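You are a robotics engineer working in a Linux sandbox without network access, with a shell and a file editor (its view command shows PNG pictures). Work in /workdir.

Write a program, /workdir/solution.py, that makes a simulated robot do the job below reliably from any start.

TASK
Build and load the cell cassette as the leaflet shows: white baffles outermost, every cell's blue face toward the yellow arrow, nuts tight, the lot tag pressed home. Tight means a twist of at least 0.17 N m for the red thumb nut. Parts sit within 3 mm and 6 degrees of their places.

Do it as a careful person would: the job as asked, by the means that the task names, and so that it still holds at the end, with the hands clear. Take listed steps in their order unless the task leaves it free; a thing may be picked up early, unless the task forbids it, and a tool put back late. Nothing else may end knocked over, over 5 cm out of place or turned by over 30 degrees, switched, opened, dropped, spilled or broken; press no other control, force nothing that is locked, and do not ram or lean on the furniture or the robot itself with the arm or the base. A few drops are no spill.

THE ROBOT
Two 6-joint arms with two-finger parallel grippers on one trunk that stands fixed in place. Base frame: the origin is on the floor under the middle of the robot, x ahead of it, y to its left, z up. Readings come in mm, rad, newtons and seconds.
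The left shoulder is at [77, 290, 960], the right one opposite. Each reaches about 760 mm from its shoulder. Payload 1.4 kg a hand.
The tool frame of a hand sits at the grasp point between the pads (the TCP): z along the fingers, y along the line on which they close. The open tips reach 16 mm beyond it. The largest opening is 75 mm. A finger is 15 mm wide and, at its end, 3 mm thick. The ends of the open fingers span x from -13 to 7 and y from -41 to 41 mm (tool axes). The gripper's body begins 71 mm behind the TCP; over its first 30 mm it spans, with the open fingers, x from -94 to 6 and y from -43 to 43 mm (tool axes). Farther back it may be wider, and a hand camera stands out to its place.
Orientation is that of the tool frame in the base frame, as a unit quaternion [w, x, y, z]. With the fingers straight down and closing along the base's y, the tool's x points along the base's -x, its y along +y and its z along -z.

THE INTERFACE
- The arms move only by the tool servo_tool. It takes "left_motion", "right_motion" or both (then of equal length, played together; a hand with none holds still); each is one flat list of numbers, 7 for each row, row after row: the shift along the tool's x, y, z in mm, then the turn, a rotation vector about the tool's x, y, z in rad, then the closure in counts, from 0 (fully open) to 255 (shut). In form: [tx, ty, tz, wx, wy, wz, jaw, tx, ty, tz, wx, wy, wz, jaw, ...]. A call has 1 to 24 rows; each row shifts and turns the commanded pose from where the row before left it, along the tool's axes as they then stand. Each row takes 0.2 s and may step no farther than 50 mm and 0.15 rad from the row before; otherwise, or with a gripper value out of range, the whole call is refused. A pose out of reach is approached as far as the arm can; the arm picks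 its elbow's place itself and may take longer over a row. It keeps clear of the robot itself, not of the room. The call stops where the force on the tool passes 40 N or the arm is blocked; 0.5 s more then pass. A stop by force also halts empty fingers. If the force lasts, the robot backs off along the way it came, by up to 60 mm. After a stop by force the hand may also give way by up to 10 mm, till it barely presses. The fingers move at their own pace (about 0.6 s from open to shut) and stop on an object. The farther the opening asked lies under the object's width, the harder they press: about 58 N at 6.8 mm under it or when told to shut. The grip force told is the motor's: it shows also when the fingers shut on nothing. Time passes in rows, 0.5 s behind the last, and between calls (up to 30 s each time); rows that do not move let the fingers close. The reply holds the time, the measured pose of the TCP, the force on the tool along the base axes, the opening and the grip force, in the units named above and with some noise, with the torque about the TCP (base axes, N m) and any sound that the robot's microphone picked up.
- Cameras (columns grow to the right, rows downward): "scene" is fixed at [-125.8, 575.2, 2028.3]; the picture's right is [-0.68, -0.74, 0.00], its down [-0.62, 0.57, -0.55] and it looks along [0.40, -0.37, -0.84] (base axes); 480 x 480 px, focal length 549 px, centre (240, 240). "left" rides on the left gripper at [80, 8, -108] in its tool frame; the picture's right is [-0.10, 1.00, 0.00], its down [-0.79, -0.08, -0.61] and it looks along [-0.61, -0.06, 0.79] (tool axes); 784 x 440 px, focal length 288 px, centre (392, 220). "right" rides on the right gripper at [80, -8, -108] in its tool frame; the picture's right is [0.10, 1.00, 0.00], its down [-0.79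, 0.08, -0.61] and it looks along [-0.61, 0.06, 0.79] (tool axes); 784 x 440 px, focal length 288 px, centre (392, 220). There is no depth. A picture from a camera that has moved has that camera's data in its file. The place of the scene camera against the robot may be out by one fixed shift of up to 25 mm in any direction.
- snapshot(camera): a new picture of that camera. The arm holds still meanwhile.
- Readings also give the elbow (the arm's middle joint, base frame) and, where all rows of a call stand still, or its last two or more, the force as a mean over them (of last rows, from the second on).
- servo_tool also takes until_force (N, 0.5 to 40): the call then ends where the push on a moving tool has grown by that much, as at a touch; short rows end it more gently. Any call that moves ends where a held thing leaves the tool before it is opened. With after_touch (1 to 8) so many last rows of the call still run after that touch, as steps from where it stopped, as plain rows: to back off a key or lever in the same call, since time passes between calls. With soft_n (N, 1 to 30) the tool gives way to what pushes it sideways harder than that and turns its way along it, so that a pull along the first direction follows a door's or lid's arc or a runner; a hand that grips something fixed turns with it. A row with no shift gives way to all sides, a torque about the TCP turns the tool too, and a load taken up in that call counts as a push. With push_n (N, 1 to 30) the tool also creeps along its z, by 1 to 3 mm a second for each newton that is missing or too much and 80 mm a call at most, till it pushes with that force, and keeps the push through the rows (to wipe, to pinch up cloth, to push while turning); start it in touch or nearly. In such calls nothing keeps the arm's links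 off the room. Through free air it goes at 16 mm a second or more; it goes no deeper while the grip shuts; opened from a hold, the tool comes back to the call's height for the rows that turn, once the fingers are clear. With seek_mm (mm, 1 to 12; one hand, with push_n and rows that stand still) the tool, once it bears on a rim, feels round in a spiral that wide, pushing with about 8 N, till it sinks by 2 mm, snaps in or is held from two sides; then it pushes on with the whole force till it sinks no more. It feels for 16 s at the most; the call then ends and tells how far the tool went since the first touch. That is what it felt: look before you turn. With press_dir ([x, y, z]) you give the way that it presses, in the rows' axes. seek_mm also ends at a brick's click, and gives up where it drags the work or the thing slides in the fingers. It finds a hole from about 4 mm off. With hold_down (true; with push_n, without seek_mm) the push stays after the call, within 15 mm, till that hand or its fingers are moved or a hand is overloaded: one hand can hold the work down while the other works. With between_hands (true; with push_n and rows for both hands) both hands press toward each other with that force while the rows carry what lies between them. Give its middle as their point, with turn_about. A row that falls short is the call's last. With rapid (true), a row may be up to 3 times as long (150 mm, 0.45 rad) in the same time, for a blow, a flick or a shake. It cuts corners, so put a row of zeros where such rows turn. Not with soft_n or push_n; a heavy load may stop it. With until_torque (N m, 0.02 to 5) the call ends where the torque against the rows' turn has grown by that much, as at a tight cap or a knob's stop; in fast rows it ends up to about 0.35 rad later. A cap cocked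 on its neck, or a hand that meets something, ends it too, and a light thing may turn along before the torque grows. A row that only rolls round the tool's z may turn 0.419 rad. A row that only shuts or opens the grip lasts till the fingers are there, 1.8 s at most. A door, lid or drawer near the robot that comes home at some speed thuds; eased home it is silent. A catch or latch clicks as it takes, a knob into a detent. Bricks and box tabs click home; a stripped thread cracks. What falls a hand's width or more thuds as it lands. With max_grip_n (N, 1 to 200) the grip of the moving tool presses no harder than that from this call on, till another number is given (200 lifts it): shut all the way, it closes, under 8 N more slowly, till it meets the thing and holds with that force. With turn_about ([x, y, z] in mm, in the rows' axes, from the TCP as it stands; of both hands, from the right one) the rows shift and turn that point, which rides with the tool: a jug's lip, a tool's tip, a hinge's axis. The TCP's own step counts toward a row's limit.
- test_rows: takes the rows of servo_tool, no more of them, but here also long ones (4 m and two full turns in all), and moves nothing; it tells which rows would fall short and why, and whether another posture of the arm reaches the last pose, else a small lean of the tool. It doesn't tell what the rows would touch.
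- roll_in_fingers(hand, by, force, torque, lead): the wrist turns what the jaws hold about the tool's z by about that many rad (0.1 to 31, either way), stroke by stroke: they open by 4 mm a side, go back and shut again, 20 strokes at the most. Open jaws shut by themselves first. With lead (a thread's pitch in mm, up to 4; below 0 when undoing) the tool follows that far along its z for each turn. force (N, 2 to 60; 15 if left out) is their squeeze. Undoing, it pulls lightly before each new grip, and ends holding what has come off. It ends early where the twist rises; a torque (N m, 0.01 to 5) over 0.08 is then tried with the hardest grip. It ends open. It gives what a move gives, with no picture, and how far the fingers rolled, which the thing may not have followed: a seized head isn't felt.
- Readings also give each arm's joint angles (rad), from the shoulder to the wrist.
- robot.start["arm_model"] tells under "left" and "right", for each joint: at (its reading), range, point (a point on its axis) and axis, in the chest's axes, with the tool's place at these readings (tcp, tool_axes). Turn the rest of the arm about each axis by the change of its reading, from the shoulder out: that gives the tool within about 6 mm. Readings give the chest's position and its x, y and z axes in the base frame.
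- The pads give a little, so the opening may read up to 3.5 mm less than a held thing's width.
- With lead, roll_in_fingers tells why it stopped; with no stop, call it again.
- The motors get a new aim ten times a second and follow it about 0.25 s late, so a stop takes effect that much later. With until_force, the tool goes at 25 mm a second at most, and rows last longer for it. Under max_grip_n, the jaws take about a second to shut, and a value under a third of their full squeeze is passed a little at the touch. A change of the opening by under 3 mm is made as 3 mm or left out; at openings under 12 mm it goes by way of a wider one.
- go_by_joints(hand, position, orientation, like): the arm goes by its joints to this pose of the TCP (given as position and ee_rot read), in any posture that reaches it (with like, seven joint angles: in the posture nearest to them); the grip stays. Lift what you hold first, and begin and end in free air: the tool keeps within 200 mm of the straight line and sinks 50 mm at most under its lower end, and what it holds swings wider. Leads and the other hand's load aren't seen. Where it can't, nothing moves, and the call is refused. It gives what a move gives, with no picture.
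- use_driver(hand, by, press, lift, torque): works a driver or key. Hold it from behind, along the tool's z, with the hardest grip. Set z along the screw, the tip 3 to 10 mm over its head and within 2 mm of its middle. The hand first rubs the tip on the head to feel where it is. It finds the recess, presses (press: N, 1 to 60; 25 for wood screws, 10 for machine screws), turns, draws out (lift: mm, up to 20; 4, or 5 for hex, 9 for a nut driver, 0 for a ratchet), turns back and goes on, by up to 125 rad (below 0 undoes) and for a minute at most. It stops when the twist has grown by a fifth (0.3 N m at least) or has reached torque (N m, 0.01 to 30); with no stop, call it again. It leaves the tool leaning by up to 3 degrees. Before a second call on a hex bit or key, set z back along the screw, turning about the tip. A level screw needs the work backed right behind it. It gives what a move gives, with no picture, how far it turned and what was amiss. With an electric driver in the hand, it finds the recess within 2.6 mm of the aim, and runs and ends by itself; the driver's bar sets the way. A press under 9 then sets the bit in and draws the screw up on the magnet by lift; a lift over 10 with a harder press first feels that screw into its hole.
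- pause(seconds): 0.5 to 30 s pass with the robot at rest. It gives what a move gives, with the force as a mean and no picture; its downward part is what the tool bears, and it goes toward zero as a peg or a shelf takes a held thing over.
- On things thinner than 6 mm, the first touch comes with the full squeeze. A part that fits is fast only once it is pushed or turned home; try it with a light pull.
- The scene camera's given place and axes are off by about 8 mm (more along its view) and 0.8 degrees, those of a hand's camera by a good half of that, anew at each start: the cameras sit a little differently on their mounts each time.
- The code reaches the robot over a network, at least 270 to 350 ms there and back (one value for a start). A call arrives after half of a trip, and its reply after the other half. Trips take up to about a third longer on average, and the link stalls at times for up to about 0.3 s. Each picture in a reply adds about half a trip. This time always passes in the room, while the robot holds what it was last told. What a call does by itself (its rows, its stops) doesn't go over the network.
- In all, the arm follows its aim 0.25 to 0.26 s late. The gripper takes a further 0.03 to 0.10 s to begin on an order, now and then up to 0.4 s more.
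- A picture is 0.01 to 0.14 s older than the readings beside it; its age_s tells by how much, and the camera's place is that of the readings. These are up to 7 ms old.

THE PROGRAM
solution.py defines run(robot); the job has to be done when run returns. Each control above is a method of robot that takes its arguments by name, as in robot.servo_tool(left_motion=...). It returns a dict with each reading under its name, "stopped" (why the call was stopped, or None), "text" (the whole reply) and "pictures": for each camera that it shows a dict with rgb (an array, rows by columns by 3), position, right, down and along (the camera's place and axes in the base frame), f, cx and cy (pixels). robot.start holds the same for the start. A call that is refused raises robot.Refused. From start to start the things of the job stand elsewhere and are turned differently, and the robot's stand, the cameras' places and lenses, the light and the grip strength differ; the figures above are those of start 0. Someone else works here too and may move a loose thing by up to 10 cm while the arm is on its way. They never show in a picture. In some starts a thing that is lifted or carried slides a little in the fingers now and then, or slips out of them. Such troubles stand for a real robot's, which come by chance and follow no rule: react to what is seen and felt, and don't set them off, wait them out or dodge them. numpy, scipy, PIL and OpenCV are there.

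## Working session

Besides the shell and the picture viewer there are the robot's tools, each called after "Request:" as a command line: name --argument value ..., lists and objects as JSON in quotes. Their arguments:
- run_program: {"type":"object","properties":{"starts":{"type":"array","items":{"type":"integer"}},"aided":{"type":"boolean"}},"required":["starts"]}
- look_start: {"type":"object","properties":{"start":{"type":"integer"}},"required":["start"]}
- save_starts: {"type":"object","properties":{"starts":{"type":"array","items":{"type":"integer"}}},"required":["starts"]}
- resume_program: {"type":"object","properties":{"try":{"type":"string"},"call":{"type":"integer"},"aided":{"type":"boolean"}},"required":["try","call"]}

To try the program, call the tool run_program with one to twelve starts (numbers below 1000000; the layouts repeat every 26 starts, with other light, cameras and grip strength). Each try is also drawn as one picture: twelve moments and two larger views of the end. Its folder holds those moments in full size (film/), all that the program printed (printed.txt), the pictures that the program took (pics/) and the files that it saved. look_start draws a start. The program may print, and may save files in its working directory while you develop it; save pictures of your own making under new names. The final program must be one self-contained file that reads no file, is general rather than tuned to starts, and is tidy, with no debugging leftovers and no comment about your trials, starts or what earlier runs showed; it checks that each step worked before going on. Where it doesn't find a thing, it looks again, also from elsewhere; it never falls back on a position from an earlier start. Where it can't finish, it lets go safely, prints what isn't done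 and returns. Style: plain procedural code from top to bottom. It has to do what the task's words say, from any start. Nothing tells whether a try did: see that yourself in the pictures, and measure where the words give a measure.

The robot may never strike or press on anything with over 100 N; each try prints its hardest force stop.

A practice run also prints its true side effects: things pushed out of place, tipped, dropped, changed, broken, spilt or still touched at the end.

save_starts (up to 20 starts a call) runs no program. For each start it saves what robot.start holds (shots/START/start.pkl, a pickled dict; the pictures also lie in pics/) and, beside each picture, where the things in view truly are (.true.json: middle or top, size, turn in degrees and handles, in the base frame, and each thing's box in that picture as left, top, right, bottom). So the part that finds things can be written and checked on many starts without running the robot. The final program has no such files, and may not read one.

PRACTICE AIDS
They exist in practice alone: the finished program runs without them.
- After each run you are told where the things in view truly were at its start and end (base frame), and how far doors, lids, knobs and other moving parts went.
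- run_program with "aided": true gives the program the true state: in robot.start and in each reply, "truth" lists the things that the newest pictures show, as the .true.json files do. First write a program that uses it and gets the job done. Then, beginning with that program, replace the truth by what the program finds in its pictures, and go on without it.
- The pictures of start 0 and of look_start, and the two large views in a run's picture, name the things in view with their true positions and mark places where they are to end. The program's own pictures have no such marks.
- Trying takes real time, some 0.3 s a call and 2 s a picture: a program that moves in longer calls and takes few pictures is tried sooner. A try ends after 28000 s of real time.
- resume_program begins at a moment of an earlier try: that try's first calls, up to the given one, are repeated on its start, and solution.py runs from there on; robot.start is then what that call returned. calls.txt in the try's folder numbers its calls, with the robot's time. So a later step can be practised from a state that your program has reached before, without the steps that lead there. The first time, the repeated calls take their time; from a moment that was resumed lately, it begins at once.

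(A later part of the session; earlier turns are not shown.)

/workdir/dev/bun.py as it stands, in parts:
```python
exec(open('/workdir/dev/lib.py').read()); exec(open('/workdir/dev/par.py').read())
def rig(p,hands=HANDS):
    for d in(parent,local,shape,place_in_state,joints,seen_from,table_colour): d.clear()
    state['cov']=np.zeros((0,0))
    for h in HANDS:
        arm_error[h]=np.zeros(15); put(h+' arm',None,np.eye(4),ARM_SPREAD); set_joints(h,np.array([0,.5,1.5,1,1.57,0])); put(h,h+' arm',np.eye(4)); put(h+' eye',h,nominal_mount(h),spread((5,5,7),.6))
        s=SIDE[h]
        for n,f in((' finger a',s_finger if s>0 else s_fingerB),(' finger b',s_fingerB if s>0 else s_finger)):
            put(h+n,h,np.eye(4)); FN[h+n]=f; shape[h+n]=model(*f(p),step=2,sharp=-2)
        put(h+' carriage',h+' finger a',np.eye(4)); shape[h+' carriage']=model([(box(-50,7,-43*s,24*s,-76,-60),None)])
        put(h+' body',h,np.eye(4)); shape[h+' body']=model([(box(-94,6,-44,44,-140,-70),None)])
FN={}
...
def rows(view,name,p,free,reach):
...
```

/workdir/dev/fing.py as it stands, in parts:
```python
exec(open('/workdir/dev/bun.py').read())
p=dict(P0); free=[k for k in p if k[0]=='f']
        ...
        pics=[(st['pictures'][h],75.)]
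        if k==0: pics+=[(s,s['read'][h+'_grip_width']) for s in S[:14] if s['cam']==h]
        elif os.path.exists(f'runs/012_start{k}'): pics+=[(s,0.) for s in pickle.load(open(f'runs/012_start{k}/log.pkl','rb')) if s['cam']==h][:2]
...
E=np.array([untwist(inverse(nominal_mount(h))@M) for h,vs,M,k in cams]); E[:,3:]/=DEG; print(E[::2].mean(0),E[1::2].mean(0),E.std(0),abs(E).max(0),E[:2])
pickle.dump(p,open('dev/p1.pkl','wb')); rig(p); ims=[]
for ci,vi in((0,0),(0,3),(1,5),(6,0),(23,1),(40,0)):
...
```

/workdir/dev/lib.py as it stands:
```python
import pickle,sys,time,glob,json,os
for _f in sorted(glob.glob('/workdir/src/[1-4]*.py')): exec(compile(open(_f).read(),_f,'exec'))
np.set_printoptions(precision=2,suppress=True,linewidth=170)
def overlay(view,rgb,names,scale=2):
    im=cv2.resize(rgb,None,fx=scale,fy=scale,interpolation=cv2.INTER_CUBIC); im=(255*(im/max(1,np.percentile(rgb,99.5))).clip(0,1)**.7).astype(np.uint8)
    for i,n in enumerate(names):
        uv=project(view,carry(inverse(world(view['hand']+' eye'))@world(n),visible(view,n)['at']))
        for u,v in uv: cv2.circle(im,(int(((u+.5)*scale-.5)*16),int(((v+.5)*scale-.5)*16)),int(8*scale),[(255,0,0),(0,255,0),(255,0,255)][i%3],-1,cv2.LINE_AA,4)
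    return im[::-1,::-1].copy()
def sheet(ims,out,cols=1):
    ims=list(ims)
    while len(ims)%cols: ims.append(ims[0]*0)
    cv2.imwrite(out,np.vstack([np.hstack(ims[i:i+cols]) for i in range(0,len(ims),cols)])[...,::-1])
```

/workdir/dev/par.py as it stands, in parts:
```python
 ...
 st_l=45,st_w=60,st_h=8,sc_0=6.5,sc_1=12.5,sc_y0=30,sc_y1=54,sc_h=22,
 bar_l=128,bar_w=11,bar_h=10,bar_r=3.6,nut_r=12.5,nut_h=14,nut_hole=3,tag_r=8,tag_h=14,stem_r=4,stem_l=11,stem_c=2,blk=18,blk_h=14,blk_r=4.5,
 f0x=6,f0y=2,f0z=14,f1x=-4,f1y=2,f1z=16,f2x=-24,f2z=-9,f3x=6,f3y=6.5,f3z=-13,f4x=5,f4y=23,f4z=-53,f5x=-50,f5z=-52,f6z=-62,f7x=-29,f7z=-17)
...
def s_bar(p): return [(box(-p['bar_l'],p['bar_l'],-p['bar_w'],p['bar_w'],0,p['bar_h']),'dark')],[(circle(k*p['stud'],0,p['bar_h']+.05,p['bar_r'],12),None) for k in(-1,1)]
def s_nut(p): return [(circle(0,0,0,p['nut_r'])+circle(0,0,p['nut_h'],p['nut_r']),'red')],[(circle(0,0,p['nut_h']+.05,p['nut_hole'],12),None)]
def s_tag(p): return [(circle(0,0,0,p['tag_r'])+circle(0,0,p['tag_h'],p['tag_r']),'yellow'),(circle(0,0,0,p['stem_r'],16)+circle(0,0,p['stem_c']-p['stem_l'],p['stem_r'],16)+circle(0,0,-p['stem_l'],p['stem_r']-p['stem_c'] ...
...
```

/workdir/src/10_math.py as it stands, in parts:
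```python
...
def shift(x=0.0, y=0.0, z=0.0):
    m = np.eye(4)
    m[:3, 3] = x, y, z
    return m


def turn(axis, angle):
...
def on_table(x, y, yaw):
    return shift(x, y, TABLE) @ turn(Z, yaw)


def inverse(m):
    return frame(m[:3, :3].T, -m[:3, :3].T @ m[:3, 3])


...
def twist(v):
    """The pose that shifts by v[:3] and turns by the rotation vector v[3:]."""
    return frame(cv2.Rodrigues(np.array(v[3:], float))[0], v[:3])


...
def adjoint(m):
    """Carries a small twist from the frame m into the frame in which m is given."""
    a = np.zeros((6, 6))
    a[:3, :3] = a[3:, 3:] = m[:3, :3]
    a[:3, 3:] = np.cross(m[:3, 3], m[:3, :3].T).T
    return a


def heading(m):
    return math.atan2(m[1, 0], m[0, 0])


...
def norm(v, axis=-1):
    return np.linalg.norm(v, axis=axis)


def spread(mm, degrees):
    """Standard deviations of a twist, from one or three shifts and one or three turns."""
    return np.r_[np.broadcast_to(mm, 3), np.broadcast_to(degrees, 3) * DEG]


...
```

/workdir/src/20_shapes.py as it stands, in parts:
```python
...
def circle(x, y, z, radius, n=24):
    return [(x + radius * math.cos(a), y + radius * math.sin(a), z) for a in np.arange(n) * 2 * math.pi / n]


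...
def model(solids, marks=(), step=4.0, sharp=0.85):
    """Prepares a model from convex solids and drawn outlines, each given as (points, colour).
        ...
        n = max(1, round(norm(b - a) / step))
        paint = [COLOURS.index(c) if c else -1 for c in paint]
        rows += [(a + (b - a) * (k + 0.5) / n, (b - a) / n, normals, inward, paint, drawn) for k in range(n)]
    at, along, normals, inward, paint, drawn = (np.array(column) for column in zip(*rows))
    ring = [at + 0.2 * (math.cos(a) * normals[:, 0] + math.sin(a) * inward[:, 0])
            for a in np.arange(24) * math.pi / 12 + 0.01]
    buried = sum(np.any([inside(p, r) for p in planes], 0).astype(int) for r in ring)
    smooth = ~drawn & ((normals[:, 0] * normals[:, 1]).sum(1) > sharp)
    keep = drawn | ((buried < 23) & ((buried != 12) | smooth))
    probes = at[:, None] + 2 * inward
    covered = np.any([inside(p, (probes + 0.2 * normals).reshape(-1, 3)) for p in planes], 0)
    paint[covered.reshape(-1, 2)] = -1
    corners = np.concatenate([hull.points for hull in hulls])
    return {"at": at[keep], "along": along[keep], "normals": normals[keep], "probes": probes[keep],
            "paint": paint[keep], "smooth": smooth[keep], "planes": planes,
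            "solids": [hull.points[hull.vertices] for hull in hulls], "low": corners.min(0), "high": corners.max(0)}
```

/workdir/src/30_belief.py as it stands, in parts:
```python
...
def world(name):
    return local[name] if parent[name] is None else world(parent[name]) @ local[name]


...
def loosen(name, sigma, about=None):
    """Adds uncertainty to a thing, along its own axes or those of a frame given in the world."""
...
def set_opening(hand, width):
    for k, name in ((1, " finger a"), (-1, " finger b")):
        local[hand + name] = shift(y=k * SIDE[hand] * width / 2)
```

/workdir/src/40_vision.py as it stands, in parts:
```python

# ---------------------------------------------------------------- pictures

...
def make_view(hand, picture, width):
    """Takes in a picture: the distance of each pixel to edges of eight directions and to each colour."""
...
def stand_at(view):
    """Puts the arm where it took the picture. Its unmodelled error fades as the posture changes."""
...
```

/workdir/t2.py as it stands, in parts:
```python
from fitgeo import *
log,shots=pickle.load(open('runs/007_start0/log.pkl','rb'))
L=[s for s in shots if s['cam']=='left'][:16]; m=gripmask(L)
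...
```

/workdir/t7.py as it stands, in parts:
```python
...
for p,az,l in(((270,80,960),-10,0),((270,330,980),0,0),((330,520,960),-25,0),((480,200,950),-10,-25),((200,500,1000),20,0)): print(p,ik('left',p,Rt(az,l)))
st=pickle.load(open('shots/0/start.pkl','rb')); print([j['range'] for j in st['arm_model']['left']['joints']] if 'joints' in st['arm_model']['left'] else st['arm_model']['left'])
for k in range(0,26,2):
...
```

View /workdir/v/m.png

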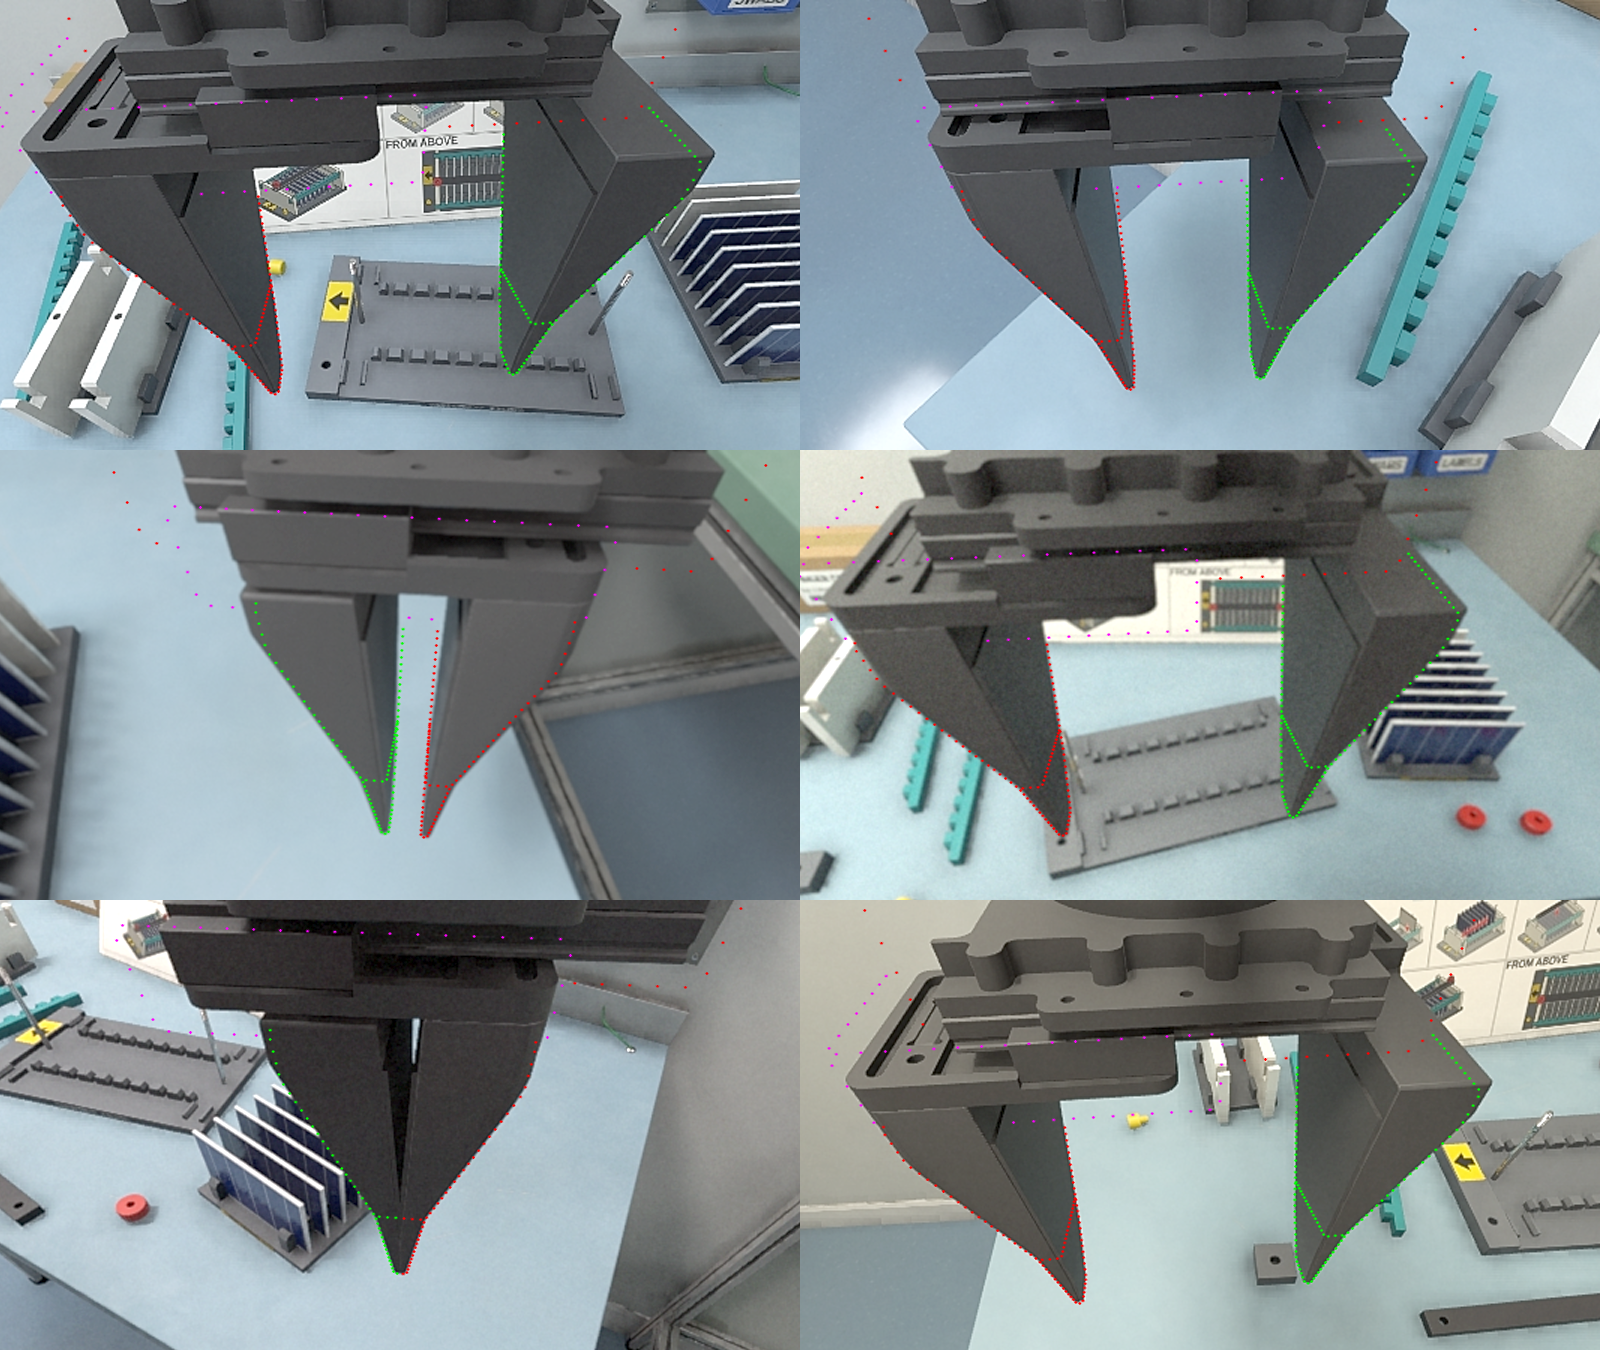

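```bash
cd /workdir && sed -i 's/keep = drawn | ((buried < 23) & ((buried != 12) | smooth))/keep = drawn | (buried < 12) | (~smooth \& (buried > 12) \& (buried < 23))/' src/20_shapes.py && sed -i 's/box(-50,7,-43\*s,24\*s,-76,-60)/box(-50,10,-37*s,23*s,-77,-62)/; s/box(-94,6,-44,44,-140,-70)/box(-94,9,-42,42,-140,-74)/' dev/bun.py && cat > dev/dims.py <<'EOF'
exec(open('/workdir/dev/bun.py').read())
p=pickle.load(open('dev/p1.pkl','rb')); rig(p)
log,S=pickle.load(open('runs/007_start0/log.pkl','rb')); st=pickle.load(open('shots/0/start.pkl','rb'))
LY=lambda p:shift(z=p['tag_r'])@turn(Y,math.pi/2)
def add(n,f,M,s=(3,3,.01),r=(.01,.01,1.5),holder=None):
    FN[n]=f; shape[n]=model(*f(p),step=3); put(n,holder,M); loosen(n,spread(s,r),shift(*world(n)[:3,3]))
add('base',s_base,on_table(483,70,-96*DEG)@shift(13),(.5,.5,.01),(.01,.01,.3))
add('stand',s_stand,on_table(464,400,-92*DEG))
add('e1',s_end,on_table(465,427,-92*DEG)@shift(z=8),(1,1,.01));add('e2',s_end,on_table(463,373,-92*DEG)@shift(z=8),(1,1,.01))
add('c1',s_comb,on_table(423,285,8*DEG),(1,1,.01));add('c2',s_comb,on_table(532,502,-168*DEG),(1,1,.01))
add('rack',s_rack,on_table(521,-234,1*DEG),(1,1,.01));add('bar',s_bar,on_table(285,-7,-87*DEG),(1,1,.01));add('n1',s_nut,on_table(323,-318,0),(1,1,.01),.01)
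add('n2',s_nut,on_table(305,-222,0),(8,8,.01),.01); add('block',s_block,on_table(340,365,0),(10,10,.01),(.01,.01,25)); add('tag',s_tag,on_table(585,260,-90*DEG)@LY(p),(15,15,.01),(.01,.01,20))
objs=['base','stand','e1','e2','c1','c2','rack','bar','n1','n2','block','tag']; V=[]
for h in HANDS:
    v=make_view(h,st['pictures'][h],75.); stand_at(v); print(fit(v,[h+' finger a',h+' finger b']))
for i,s in enumerate(S):
    h=s['cam']
    if h=='scene' or (s['truth'] and 0): continue
    tb=[t for t in s['truth'] if t['name']=='cassette base']; tr=[t for t in s['truth'] if t['name']=='baffle plate']
    if tb and abs(tb[0]['centre'][0]-483)>2: 
        moved=True
    else: moved=False
    t0=time.time(); v=make_view(h,s,s['read'][h+'_grip_width']); v['rgb']=s['rgb']; stand_at(v); t1=time.time()
    if moved: print(i,h,tb[0]['centre'],tb[0]['yaw'],tr and (tr[0]['centre'],tr[0]['yaw'])); continue
    r=fit(v,['base']+(['rack'] if h=='right' else ['e1','e2','c1'])); t2=time.time()
    for n in objs[1:]:
        if n not in r and norm(world(n)[:3,3]-world(h+' eye')[:3,3])<300: r.update(fit(v,[n]))
    print(i,h,round(t1-t0,2),round(t2-t1,2),' '.join(f'{n}:{a:.2f}/{b:.2f}' for n,(a,b,c) in r.items() if c>30)); del v['maps']; V.append((v,world(h+' eye'),world(h)))
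pickle.dump((V,{n:local[n] for n in objs},{h:local[h+' eye'] for h in HANDS}),open('dev/v7.pkl','wb'))
for n in objs: print(n,world(n)[:3,3],heading(world(n))/DEG)
EOF
time python3 dev/dims.py
```

```text
{'left finger a': (np.float64(0.9165516004804899), np.float64(1.0), np.float64(340.5770449897818)), 'left finger b': (np.float64(0.7861763342294159), np.float64(1.0), np.float64(433.69930934277403))}
{'right finger a': (np.float64(0.8400347797738102), np.float64(1.0), np.float64(371.1857581893158)), 'right finger b': (np.float64(0.7527724818864839), np.float64(1.0), np.float64(481.37248748272))}
0 left 0.09 0.48 base:0.86/0.99 e1:0.93/0.99 e2:0.97/1.00 c1:0.98/0.81
1 left 0.08 0.09 base:0.91/1.00 e2:0.97/0.95 c1:0.97/0.98
2 left 0.08 0.11 base:0.87/0.99 e1:0.81/1.00 e2:0.95/1.00 c1:0.95/1.00
3 left 0.08 0.08 base:0.89/0.91 c1:0.92/1.00 tag:0.81/0.86
4 left 0.09 0.08 base:0.84/1.00 c1:0.91/1.00 tag:0.95/0.93
5 left 0.08 0.07 base:0.87/0.99 c1:0.86/1.00 tag:0.93/0.96
6 left 0.08 0.06 base:0.89/0.98
7 left 0.08 0.1 base:0.88/1.00 e1:0.95/1.00 e2:0.97/1.00 c1:0.97/0.99
8 left 0.09 0.07 base:0.87/0.99 c1:0.85/0.98 tag:0.77/0.87
9 left 0.09 0.1 base:0.89/0.99 e1:0.99/0.98 e2:0.98/0.97 c1:0.83/1.00 stand:0.79/1.00 block:0.70/0.96
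10 left 0.09 0.08 base:0.86/1.00 e1:0.98/1.00 e2:0.97/1.00 c1:0.95/0.98 stand:0.86/1.00 tag:0.85/0.79
11 left 0.08 0.07 base:0.83/1.00 e2:0.99/0.93 c1:0.85/1.00 stand:0.73/1.00 c2:0.77/1.00 tag:0.73/0.89
12 left 0.11 0.08 base:0.88/0.94 e2:0.95/0.00 c1:0.88/0.93 stand:0.91/1.00 block:0.87/1.00
13 left 0.1 0.07 base:0.98/1.00 e1:0.97/0.98 e2:0.95/0.67 c1:0.88/1.00 block:0.97/1.00
14 left 0.09 0.06 e1:0.96/0.96 e2:0.97/0.97 c1:0.76/0.97 stand:0.83/1.00 block:0.74/0.94
15 left 0.09 0.06 base:1.00/1.00 e1:0.98/1.00 e2:0.96/0.99 c1:0.95/0.81 stand:0.90/1.00 block:0.83/1.00 tag:0.88/0.78
16 left 0.09 0.09 base:0.90/0.98 e1:0.99/1.00 e2:0.99/1.00 c1:0.86/0.99 stand:0.89/1.00 tag:0.81/0.82
17 left 0.09 0.09 base:0.85/0.99 e1:0.94/1.00 e2:0.97/0.98 c1:0.81/0.98 stand:0.89/1.00 tag:0.81/0.78
18 left 0.1 0.07 base:0.80/0.99 e2:0.96/1.00 c1:0.91/0.98 stand:0.58/1.00 tag:0.74/0.62
22 right 0.09 0.44 base:0.42/0.87 rack:0.83/0.94
23 right 0.1 0.14 base:0.34/1.00 rack:0.90/0.83
24 right 0.09 0.11 base:0.49/0.94 rack:0.83/0.89 n1:0.73/0.80
25 right 0.09 0.11 base:0.53/0.93 rack:0.82/0.79 n2:0.83/0.79
26 right 0.09 0.09 rack:0.88/0.86 n2:0.50/0.76
27 right 0.09 0.12 base:0.46/0.97 rack:0.44/0.95 bar:0.75/0.89 n1:0.30/0.93 n2:0.16/0.71
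28 right 0.09 0.08 base:0.37/1.00 rack:0.58/0.72 n1:0.15/0.89 n2:0.18/0.69
29 right 0.09 0.09 base:0.40/0.91 rack:0.76/0.85 n1:0.42/1.00
base [482.16  56.25 740.  ] -95.76750440418995
stand [463.65 400.24 740.  ] -92.23375571069244
e1 [464.86 426.87 748.  ] -92.18665442093072
e2 [462.75 372.98 748.  ] -92.24119588521806
c1 [423.28 284.95 740.  ] 8.169303225795185
c2 [532.1  502.01 740.  ] -168.07487607869544
rack [ 522.07 -232.34  740.  ] 1.7023450384561987
bar [281.    -4.79 740.  ] -87.63972931542334
n1 [ 323.42 -318.8   740.  ] 2.4051308040976127e-07
n2 [ 301.03 -220.95  740.  ] 1.012716517903288e-08
block [340.32 370.2  740.  ] -0.3648678215513256
tag [574.81 273.8  748.  ] 75.21991760230065
real	0m7.973s
user	0m10.074s
sys	0m0.642s
```

```bash
cd /workdir && grep -n -i -E "push|drag|move" runs/007_start0/solution.py | tail -22 | cut -c1-190; python3 - <<'EOF'
import pickle
log,S=pickle.load(open('/workdir/runs/007_start0/log.pkl','rb'))
for i in (18,19,20,21,22,25,29): print(i,S[i]['cam'],[(t['name'][:4],t['centre'],t['yaw']) for t in (S[i]['truth'] or []) if t['name'][:4] in('cass','baff','lock')])
EOF
```

```text
39:    def move(s,h,p,R,jaw=None,step=30,hold=0,quiet=False,**kw):
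72:            c=x.cmd[h]; x.move(h,[c[0][0],c[0][1],880],c[1],quiet=True); x.move(h,[p[0],p[1],880],Rt(az,t),quiet=True)
73:        x.move(h,p,Rt(az,t)); x.snap(h)
75:    x.move(h,[490,240,880],R,jaw=255); x.snap(h)
76:    x.move(h,[490,240,790],R); x.snap(h)
77:    r=x.move(h,[490,240,720],R,step=8,until_force=8); z=r[h+'_position'][2]
79:    x.move(h,[490,240,z+3],R)
81:    for y in (220,200,180,160,140): x.move(h,[490,y,z+3],R,step=8)
83:    x.move(h,[490,160,z+3],R); x.move(h,[490,160,880],R)
84:    x.move(h,[450,330,880],R); x.move(h,[450,330,785],R)
85:    for y in (350,370,390,410): x.move(h,[450,y,785],R,step=8)
87:    x.move(h,[450,340,785],R); x.move(h,[450,340,900],R)
91:            c=x.cmd[h]; x.move(h,[c[0][0],c[0][1],880],c[1],quiet=True); x.move(h,[p[0],p[1],880],Rt(az,t),quiet=True)
92:        x.move(h,p,Rt(az,t)); x.snap(h)
94:    x.move(h,[500,-340,880],R,jaw=255); x.move(h,[500,-340,790],R)
95:    r=x.move(h,[500,-340,720],R,step=8,until_force=8); z=r[h+'_position'][2]
96:    x.move(h,[500,-340,z+2],R)
97:    for y in (-320,-300,-280,-260,-240): x.move(h,[500,y,z+2],R,step=8)
99:    x.move(h,[500,-330,z+3],R); x.move(h,[500,-330,900],R)
18 left [('cass', [483.0, 70.0, 790.0], -96.0), ('baff', [587.0, -232.0, 780.0], -89.0), ('baff', [609.0, -232.0, 780.0], -89.0), ('lock', [285.0, -7.0, 745.0], -87.0)]
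19 scene [('cass', [483.0, 70.0, 790.0], -96.0), ('baff', [587.0, -232.0, 780.0], -89.0), ('baff', [609.0, -232.0, 780.0], -89.0), ('lock', [285.0, -7.0, 745.0], -87.0)]
20 scene [('cass', [483.0, 34.0, 790.0], -96.0), ('baff', [587.0, -232.0, 780.0], -89.0), ('baff', [609.0, -232.0, 780.0], -89.0), ('lock', [285.0, -7.0, 745.0], -87.0)]
21 scene [('cass', [483.0, 33.0, 790.0], -96.0), ('baff', [587.0, -232.0, 780.0], -89.0), ('baff', [609.0, -232.0, 780.0], -89.0), ('lock', [285.0, -7.0, 745.0], -87.0)]
22 right [('cass', [483.0, 33.0, 790.0], -96.0), ('baff', [587.0, -232.0, 780.0], -89.0), ('baff', [609.0, -232.0, 780.0], -89.0), ('lock', [285.0, -7.0, 745.0], -87.0)]
25 right [('cass', [483.0, 33.0, 790.0], -96.0), ('baff', [587.0, -232.0, 780.0], -89.0), ('baff', [609.0, -232.0, 780.0], -89.0), ('lock', [285.0, -7.0, 745.0], -87.0)]
29 right [('cass', [483.0, 33.0, 790.0], -96.0), ('baff', [587.0, -232.0, 780.0], -89.0), ('baff', [609.0, -232.0, 780.0], -89.0), ('lock', [285.0, -7.0, 745.0], -87.0)]
```

```bash
cd /workdir && python3 - <<'EOF'
s=open('dev/dims.py').read()
s=s.replace("    t0=time.time(); v=make","    if i==22: b1=local['base']; put('base',None,on_table(483,33,-96*DEG)@shift(13),spread((.5,.5,.01),(.01,.01,.3)))\n    t0=time.time(); v=make").replace("    if moved:","    if 0:").replace("    print(i,h,round","    if h=='right': print(i,h,round").replace("if c>30)); del v['maps'];","if c>30))\n    del v['maps'];")
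s=s[:s.index('pickle.dump((V')]+'''
free=[k for k in p if k[0]!='f']; M={n:local[n] for n in objs}; M['base2']=M['base']; M['base']=b1; names=list(M); C=[c for v,c,t in V]; EY={h:local[h+' eye'] for h in HANDS}
for it,reach in enumerate((5,4,4,3,3,2,2,1.5,1.2,1.2)):
    for n in objs: shape[n]=model(*FN[n](p),step=3)
    N=6*len(V)+6*len(names)+len(free); H=np.zeros((N,N)); g=np.zeros(N); R=[]
    for vi,(v,_,_) in enumerate(V):
        h=v['hand']; local[h]=np.eye(4); local[h+' arm']=C[vi]@inverse(EY[h]); set_opening(h,v['width'])
        for n in objs: local[n]=M['base2' if n=='base' and h=='right' else n]
        for n in objs:
            r=rows(v,n,p,free,reach) if norm(world(n)[:3,3]-C[vi][:3,3])<380 else None
            if r is None: continue
            jac,jp,w,off,st=r; o=6*len(V)+6*names.index('base2' if n=='base' and h=='right' else n)
            J=np.c_[-jac@adjoint(inverse(world(n))@C[vi]),jac@adjoint(inverse(world(n))@shift(*world(n)[:3,3])),jp]; idx=np.r_[6*vi:6*vi+6,o:o+6,N-len(free):N]
            H[np.ix_(idx,idx)]+=J.T@(J*w[:,None]); g[idx]+=J.T@(w*off); R.append(off[st>2])
    lam=np.r_[np.tile([.3]*3+[1e4]*3,len(V)),np.concatenate([[1e9]*3+[1e13]*3 if n=='base' else [.1,.1,1e9,1e13,1e13,100] for n in names]),[1e9 if k=='stud' else .5 for k in free]]
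    x=np.linalg.solve(H+np.diag(lam),g); C=[c@twist(x[6*i:6*i+6]) for i,c in enumerate(C)]
    for i,n in enumerate(names): S0=shift(*M[n][:3,3]); M[n]=S0@twist(x[6*len(V)+6*i:][:6])@inverse(S0)@M[n]
    for j,n in enumerate(free): p[n]+=x[N-len(free)+j]
    M['tag'][2,3]=740+p['tag_r']
    R=np.concatenate(R); print(np.median(abs(R)).round(2),(abs(R)<1).mean().round(2),end='; ')
print({k:round(float(p[k]),1) for k in free}); pickle.dump(p,open('dev/p2.pkl','wb')); ims=[]
for vi in(4,11,14,21,23,25):
    v=V[vi][0]; h=v['hand']; local[h+' arm']=C[vi]@inverse(EY[h]); set_opening(h,v['width'])
    for n in objs: local[n]=M['base2' if n=='base' and h=='right' else n]
    ims.append(overlay(v,v['rgb'],objs,2)[280:,300:1300] if vi!=4 else overlay(v,v['rgb'],objs,2)[280:,100:1100])
sheet(ims,'v/m.png',2)
'''
open('dev/dims.py','w').write(s)
EOF
time python3 dev/dims.py | tail -9
```

```text
22 right 0.1 0.52 base:0.85/0.99 rack:0.90/0.93
23 right 0.11 0.15 base:0.78/1.00 rack:0.86/0.85
24 right 0.1 0.12 base:0.81/0.90 rack:0.85/0.89 n1:0.73/0.80
25 right 0.1 0.12 base:0.84/0.97 rack:0.84/0.79 n2:0.81/0.79
26 right 0.11 0.11 base:0.84/1.00 rack:0.88/0.86 n2:0.73/0.79
27 right 0.12 0.14 base:0.85/0.98 rack:0.58/0.95 bar:0.98/1.00 n1:0.54/0.80 n2:0.36/0.89
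28 right 0.1 0.1 base:0.84/1.00 rack:0.70/0.66 n1:0.70/0.82 n2:0.68/0.80
29 right 0.11 0.1 base:0.89/0.94 rack:0.71/0.85 n1:0.56/0.91
0.35 0.75; 0.26 0.81; 0.26 0.82; 0.25 0.86; 0.24 0.86; 0.23 0.89; 0.22 0.89; 0.21 0.9; 0.2 0.92; 0.2 0.92; {'b_x0': -155.9, 'b_x1': 129.7, 'b_w': 83.8, 'b_h': 9.9, 's_x': -126.3, 's_h': 15.9, 'stud': 114.0, 'stud_r': 2.9, 'stud_h': 100.3, 't_y0': 35.0, 't_y1': 45.0, 't_h': 20.0, 't_end': 99.9, 'g_in': 6.6, 'g_out': 11.5, 'g_y0': 48.0, 'g_y1': 72.0, 'g_h': 16.0, 'g_c': 2.4, 'g_ch': 3.1, 'a_x0': -154.0, 'a_x1': -127.8, 'a_y0': -4.9, 'a_y1': 45.4, 'h_x': -141.4, 'h_y': -55.4, 'h_r': 4.4, 'e_t': 6.1, 'e_w': 83.9, 'e_h': 65.8, 'n_0': 65.1, 'n_1': 75.8, 'n_z': 43.8, 'n_c': 1.9, 'n_ch': 3.1, 'e_r': 3.5, 'c_l': 123.7, 'c_y0': -8.7, 'c_y1': 0.7, 'c_y2': 9.0, 'c_h': 13.7, 'c_end': 93.5, 'r_l': 104.6, 'r_w': 69.3, 'r_h': 6.9, 'rt_y0': 35.3, 'rt_y1': 46.5, 'rt_h': 20.2, 'rt_end': 100.1, 'p_t': 2.1, 'p_w': 62.9, 'p_h': 63.3, 'st_l': 45.0, 'st_w': 59.7, 'st_h': 7.2, 'sc_0': 6.5, 'sc_1': 12.5, 'sc_y0': 28.4, 'sc_y1': 51.9, 'sc_h': 22.7, 'bar_l': 127.8, 'bar_w': 10.8, 'bar_h': 9.6, 'bar_r': 3.8, 'nut_r': 12.4, 'nut_h': 12.5, 'nut_hole': 3.3, 'tag_r': 8.3, 'tag_h': 13.1, 'stem_r': 3.7, 'stem_l': 10.1, 'stem_c': 0.3, 'blk': 17.9, 'blk_h': 15.8, 'blk_r': 4.9}
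real	0m38.473s
user	1m3.785s
sys	0m1.606s
```

View /workdir/v/m.png

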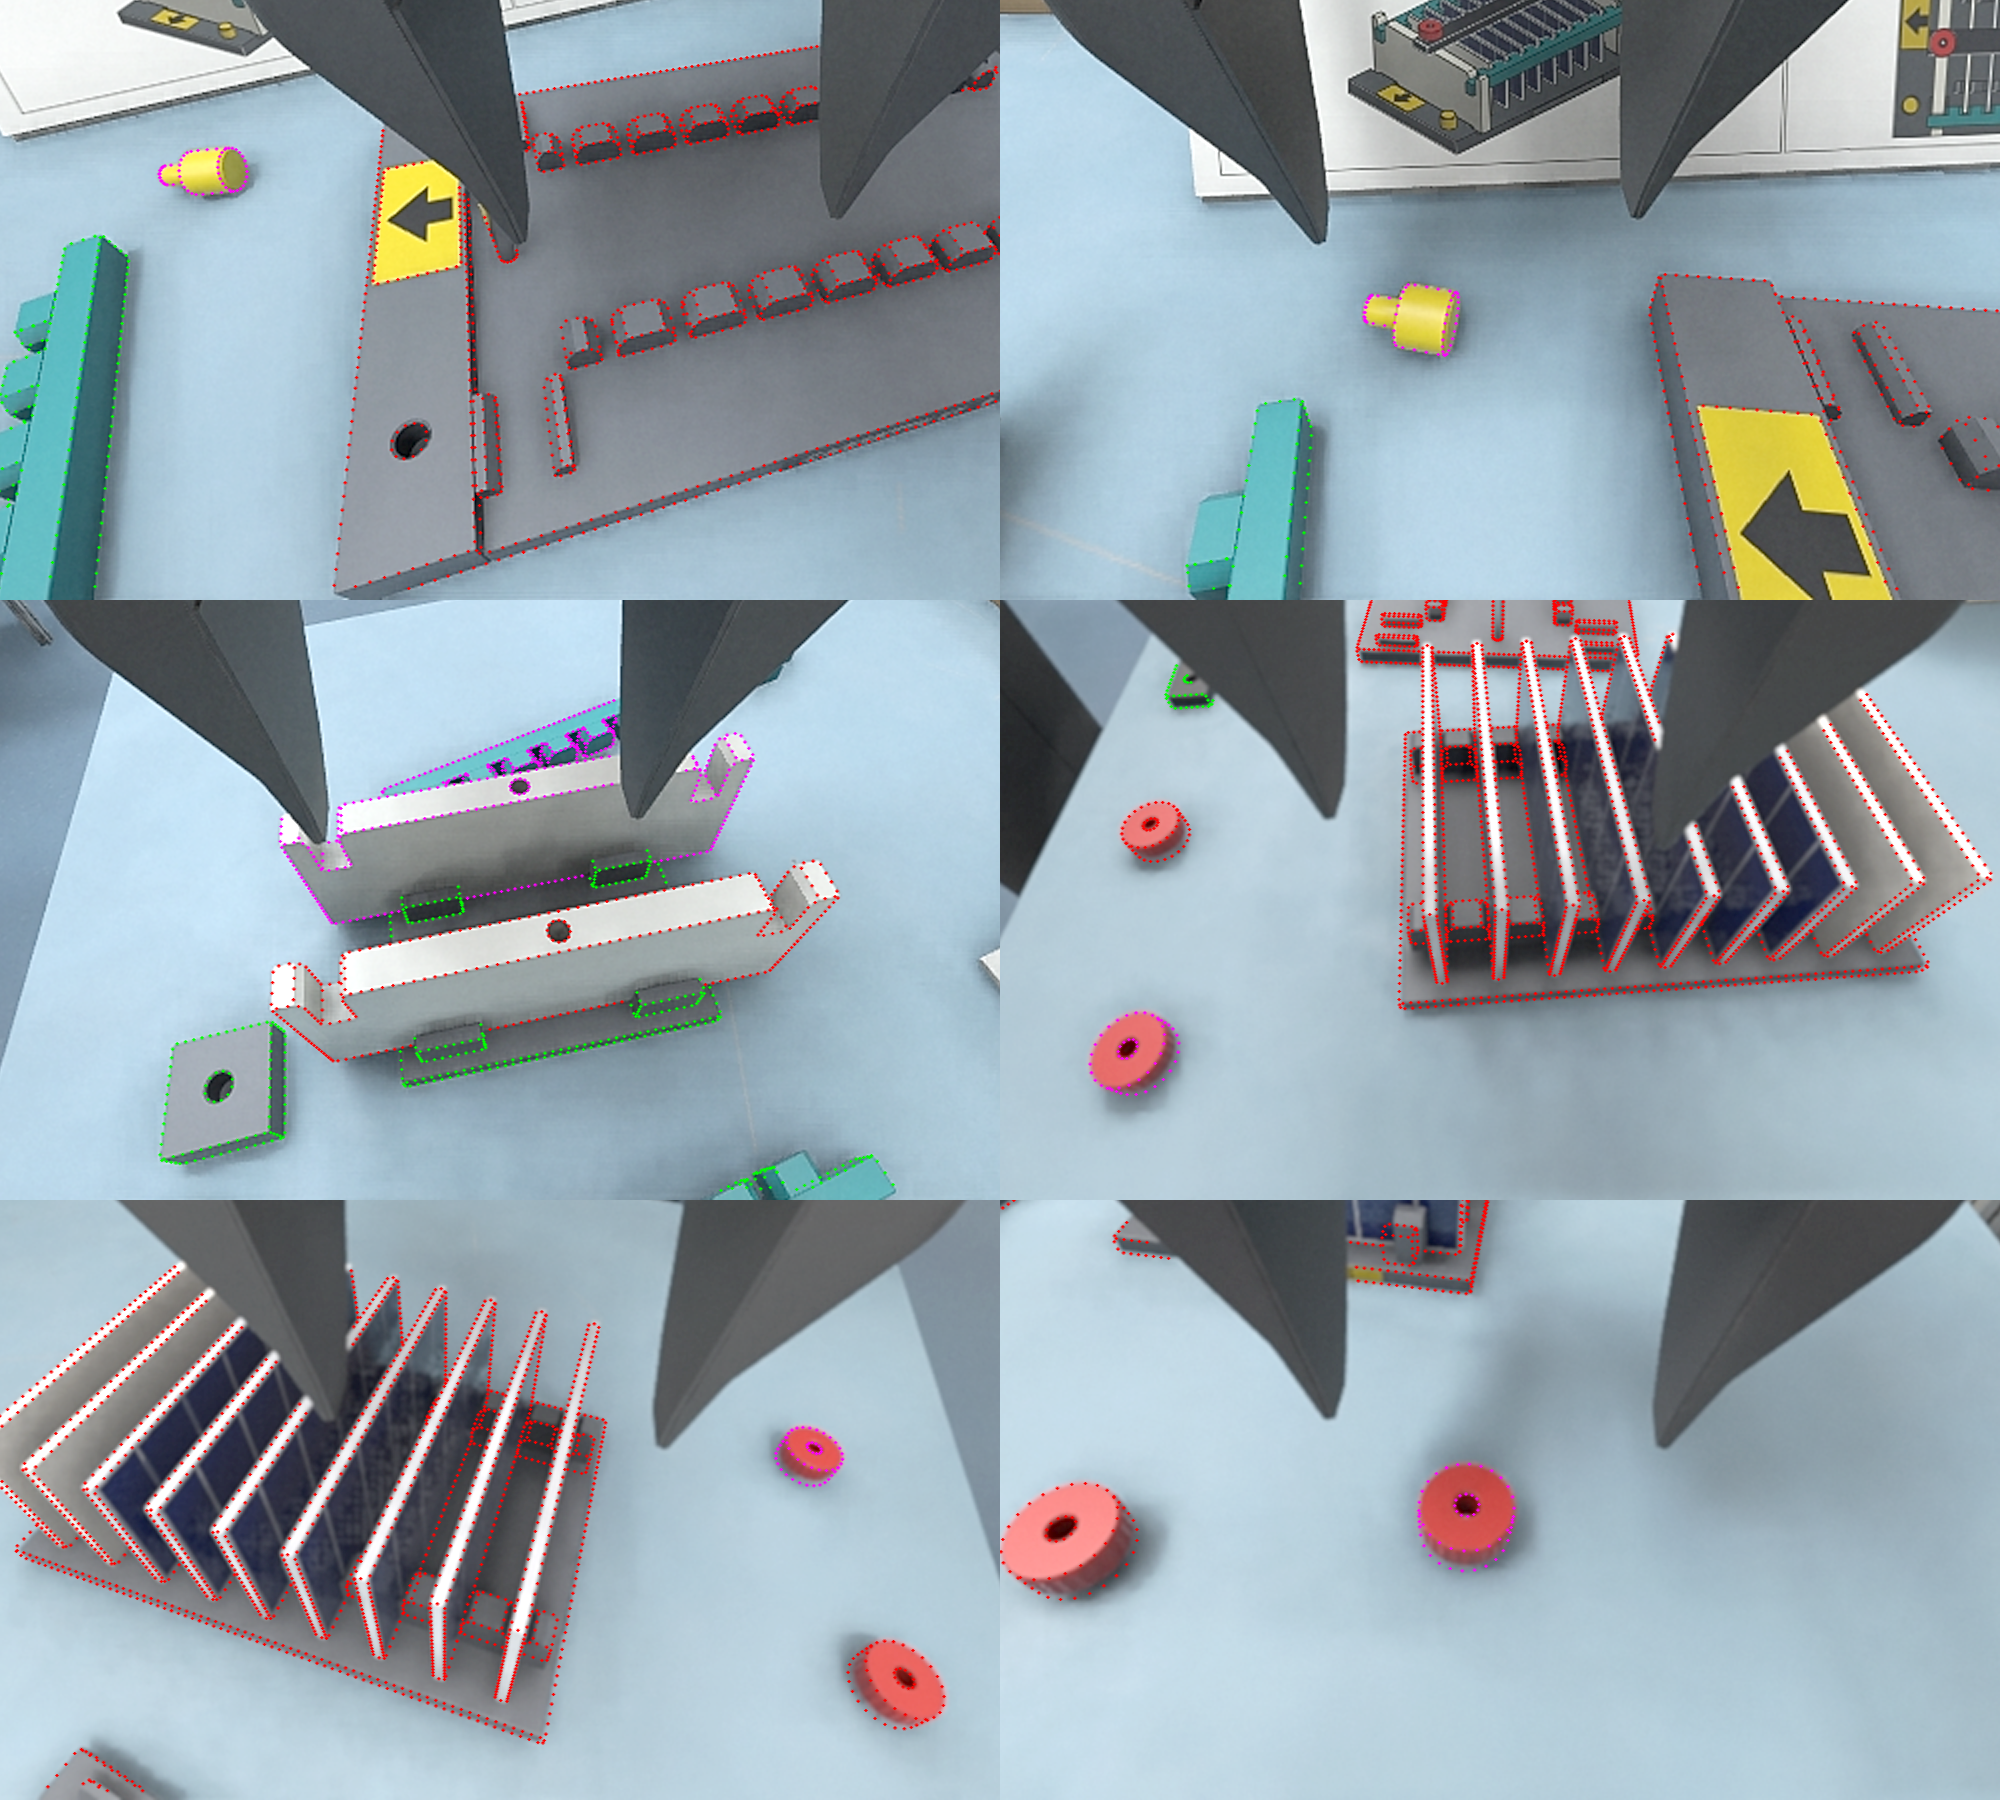

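```bash
cd /workdir && python3 - <<'EOF'
s=open('dev/par.py').read()
s=s.replace("circle(0,0,0,p['nut_r'])+","circle(0,0,p['nut_z'],p['nut_r'])+").replace("nut_h=14,","nut_h=14,nut_z=5,")
open('dev/par.py','w').write(s)
s=open('dev/dims.py').read()
s=s.replace("p=pickle.load(open('dev/p1.pkl','rb')); rig(p)","p=pickle.load(open('dev/p2.pkl','rb')); FIX=dict(p_w=64,p_h=64,r_h=8,p_t=2,nut_h=14,st_h=8,stud=114); p.update(FIX); p.update(nut_z=5,r_l=106,r_w=70,rt_h=22,stem_c=2,stem_l=11,c_end=96); rig(p)").replace("k=='stud'","k in FIX").replace("'dev/p2.pkl','wb'","'dev/p3.pkl','wb'")
s=s[:s.index('for vi in(4,11')]+'''
for vi,(u0,v0) in((24,(600,150)),(26,(500,250)),(25,(500,500)),(7,(300,380)),(13,(650,380)),(22,(600,400))):
    v=V[vi][0]; h=v['hand']; local[h+' arm']=C[vi]@inverse(EY[h]); set_opening(h,v['width'])
    for n in objs: local[n]=M['base2' if n=='base' and h=='right' else n]
    ims.append(overlay(v,v['rgb'],objs,3)[v0*3//2:,u0*3//2:][:560,:780])
sheet(ims,'v/m.png',2)
'''
open('dev/dims.py','w').write(s)
EOF
time python3 dev/dims.py | tail -4
```

```text
27 right 0.09 0.13 base:0.89/0.98 rack:0.61/0.95 bar:0.98/1.00 n1:0.96/0.97 n2:0.89/0.89
28 right 0.09 0.09 base:0.87/1.00 rack:0.66/0.61 n1:0.93/0.97 n2:0.90/0.88
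29 right 0.09 0.09 base:0.92/0.97 rack:0.64/0.82 n1:0.66/1.00
0.28 0.78; 0.27 0.82; 0.27 0.82; 0.26 0.85; 0.25 0.86; 0.24 0.89; 0.22 0.89; 0.22 0.9; 0.2 0.92; 0.2 0.92; {'b_x0': -155.9, 'b_x1': 129.7, 'b_w': 83.8, 'b_h': 10.0, 's_x': -126.2, 's_h': 15.9, 'stud': 114.0, 'stud_r': 2.9, 'stud_h': 100.3, 't_y0': 35.0, 't_y1': 45.0, 't_h': 20.0, 't_end': 100.0, 'g_in': 6.6, 'g_out': 11.5, 'g_y0': 48.0, 'g_y1': 72.0, 'g_h': 16.0, 'g_c': 2.4, 'g_ch': 3.1, 'a_x0': -154.0, 'a_x1': -127.8, 'a_y0': -4.9, 'a_y1': 45.4, 'h_x': -141.4, 'h_y': -55.4, 'h_r': 4.4, 'e_t': 6.1, 'e_w': 84.0, 'e_h': 65.9, 'n_0': 65.1, 'n_1': 75.9, 'n_z': 43.9, 'n_c': 1.9, 'n_ch': 3.1, 'e_r': 3.5, 'c_l': 123.8, 'c_y0': -8.7, 'c_y1': 0.7, 'c_y2': 9.0, 'c_h': 13.8, 'c_end': 93.5, 'r_l': 104.1, 'r_w': 69.8, 'r_h': 8.0, 'rt_y0': 35.3, 'rt_y1': 46.6, 'rt_h': 20.5, 'rt_end': 100.1, 'p_t': 2.0, 'p_w': 64.0, 'p_h': 64.0, 'st_l': 44.9, 'st_w': 59.6, 'st_h': 8.0, 'sc_0': 6.5, 'sc_1': 12.6, 'sc_y0': 28.3, 'sc_y1': 51.9, 'sc_h': 23.2, 'bar_l': 127.8, 'bar_w': 10.9, 'bar_h': 9.6, 'bar_r': 3.8, 'nut_r': 12.4, 'nut_h': 14.0, 'nut_hole': 3.3, 'tag_r': 8.3, 'tag_h': 13.0, 'stem_r': 3.7, 'stem_l': 10.1, 'stem_c': 0.3, 'blk': 17.9, 'blk_h': 15.9, 'blk_r': 4.9, 'nut_z': 4.9}
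real	0m37.361s
user	1m2.382s
sys	0m1.555s
```

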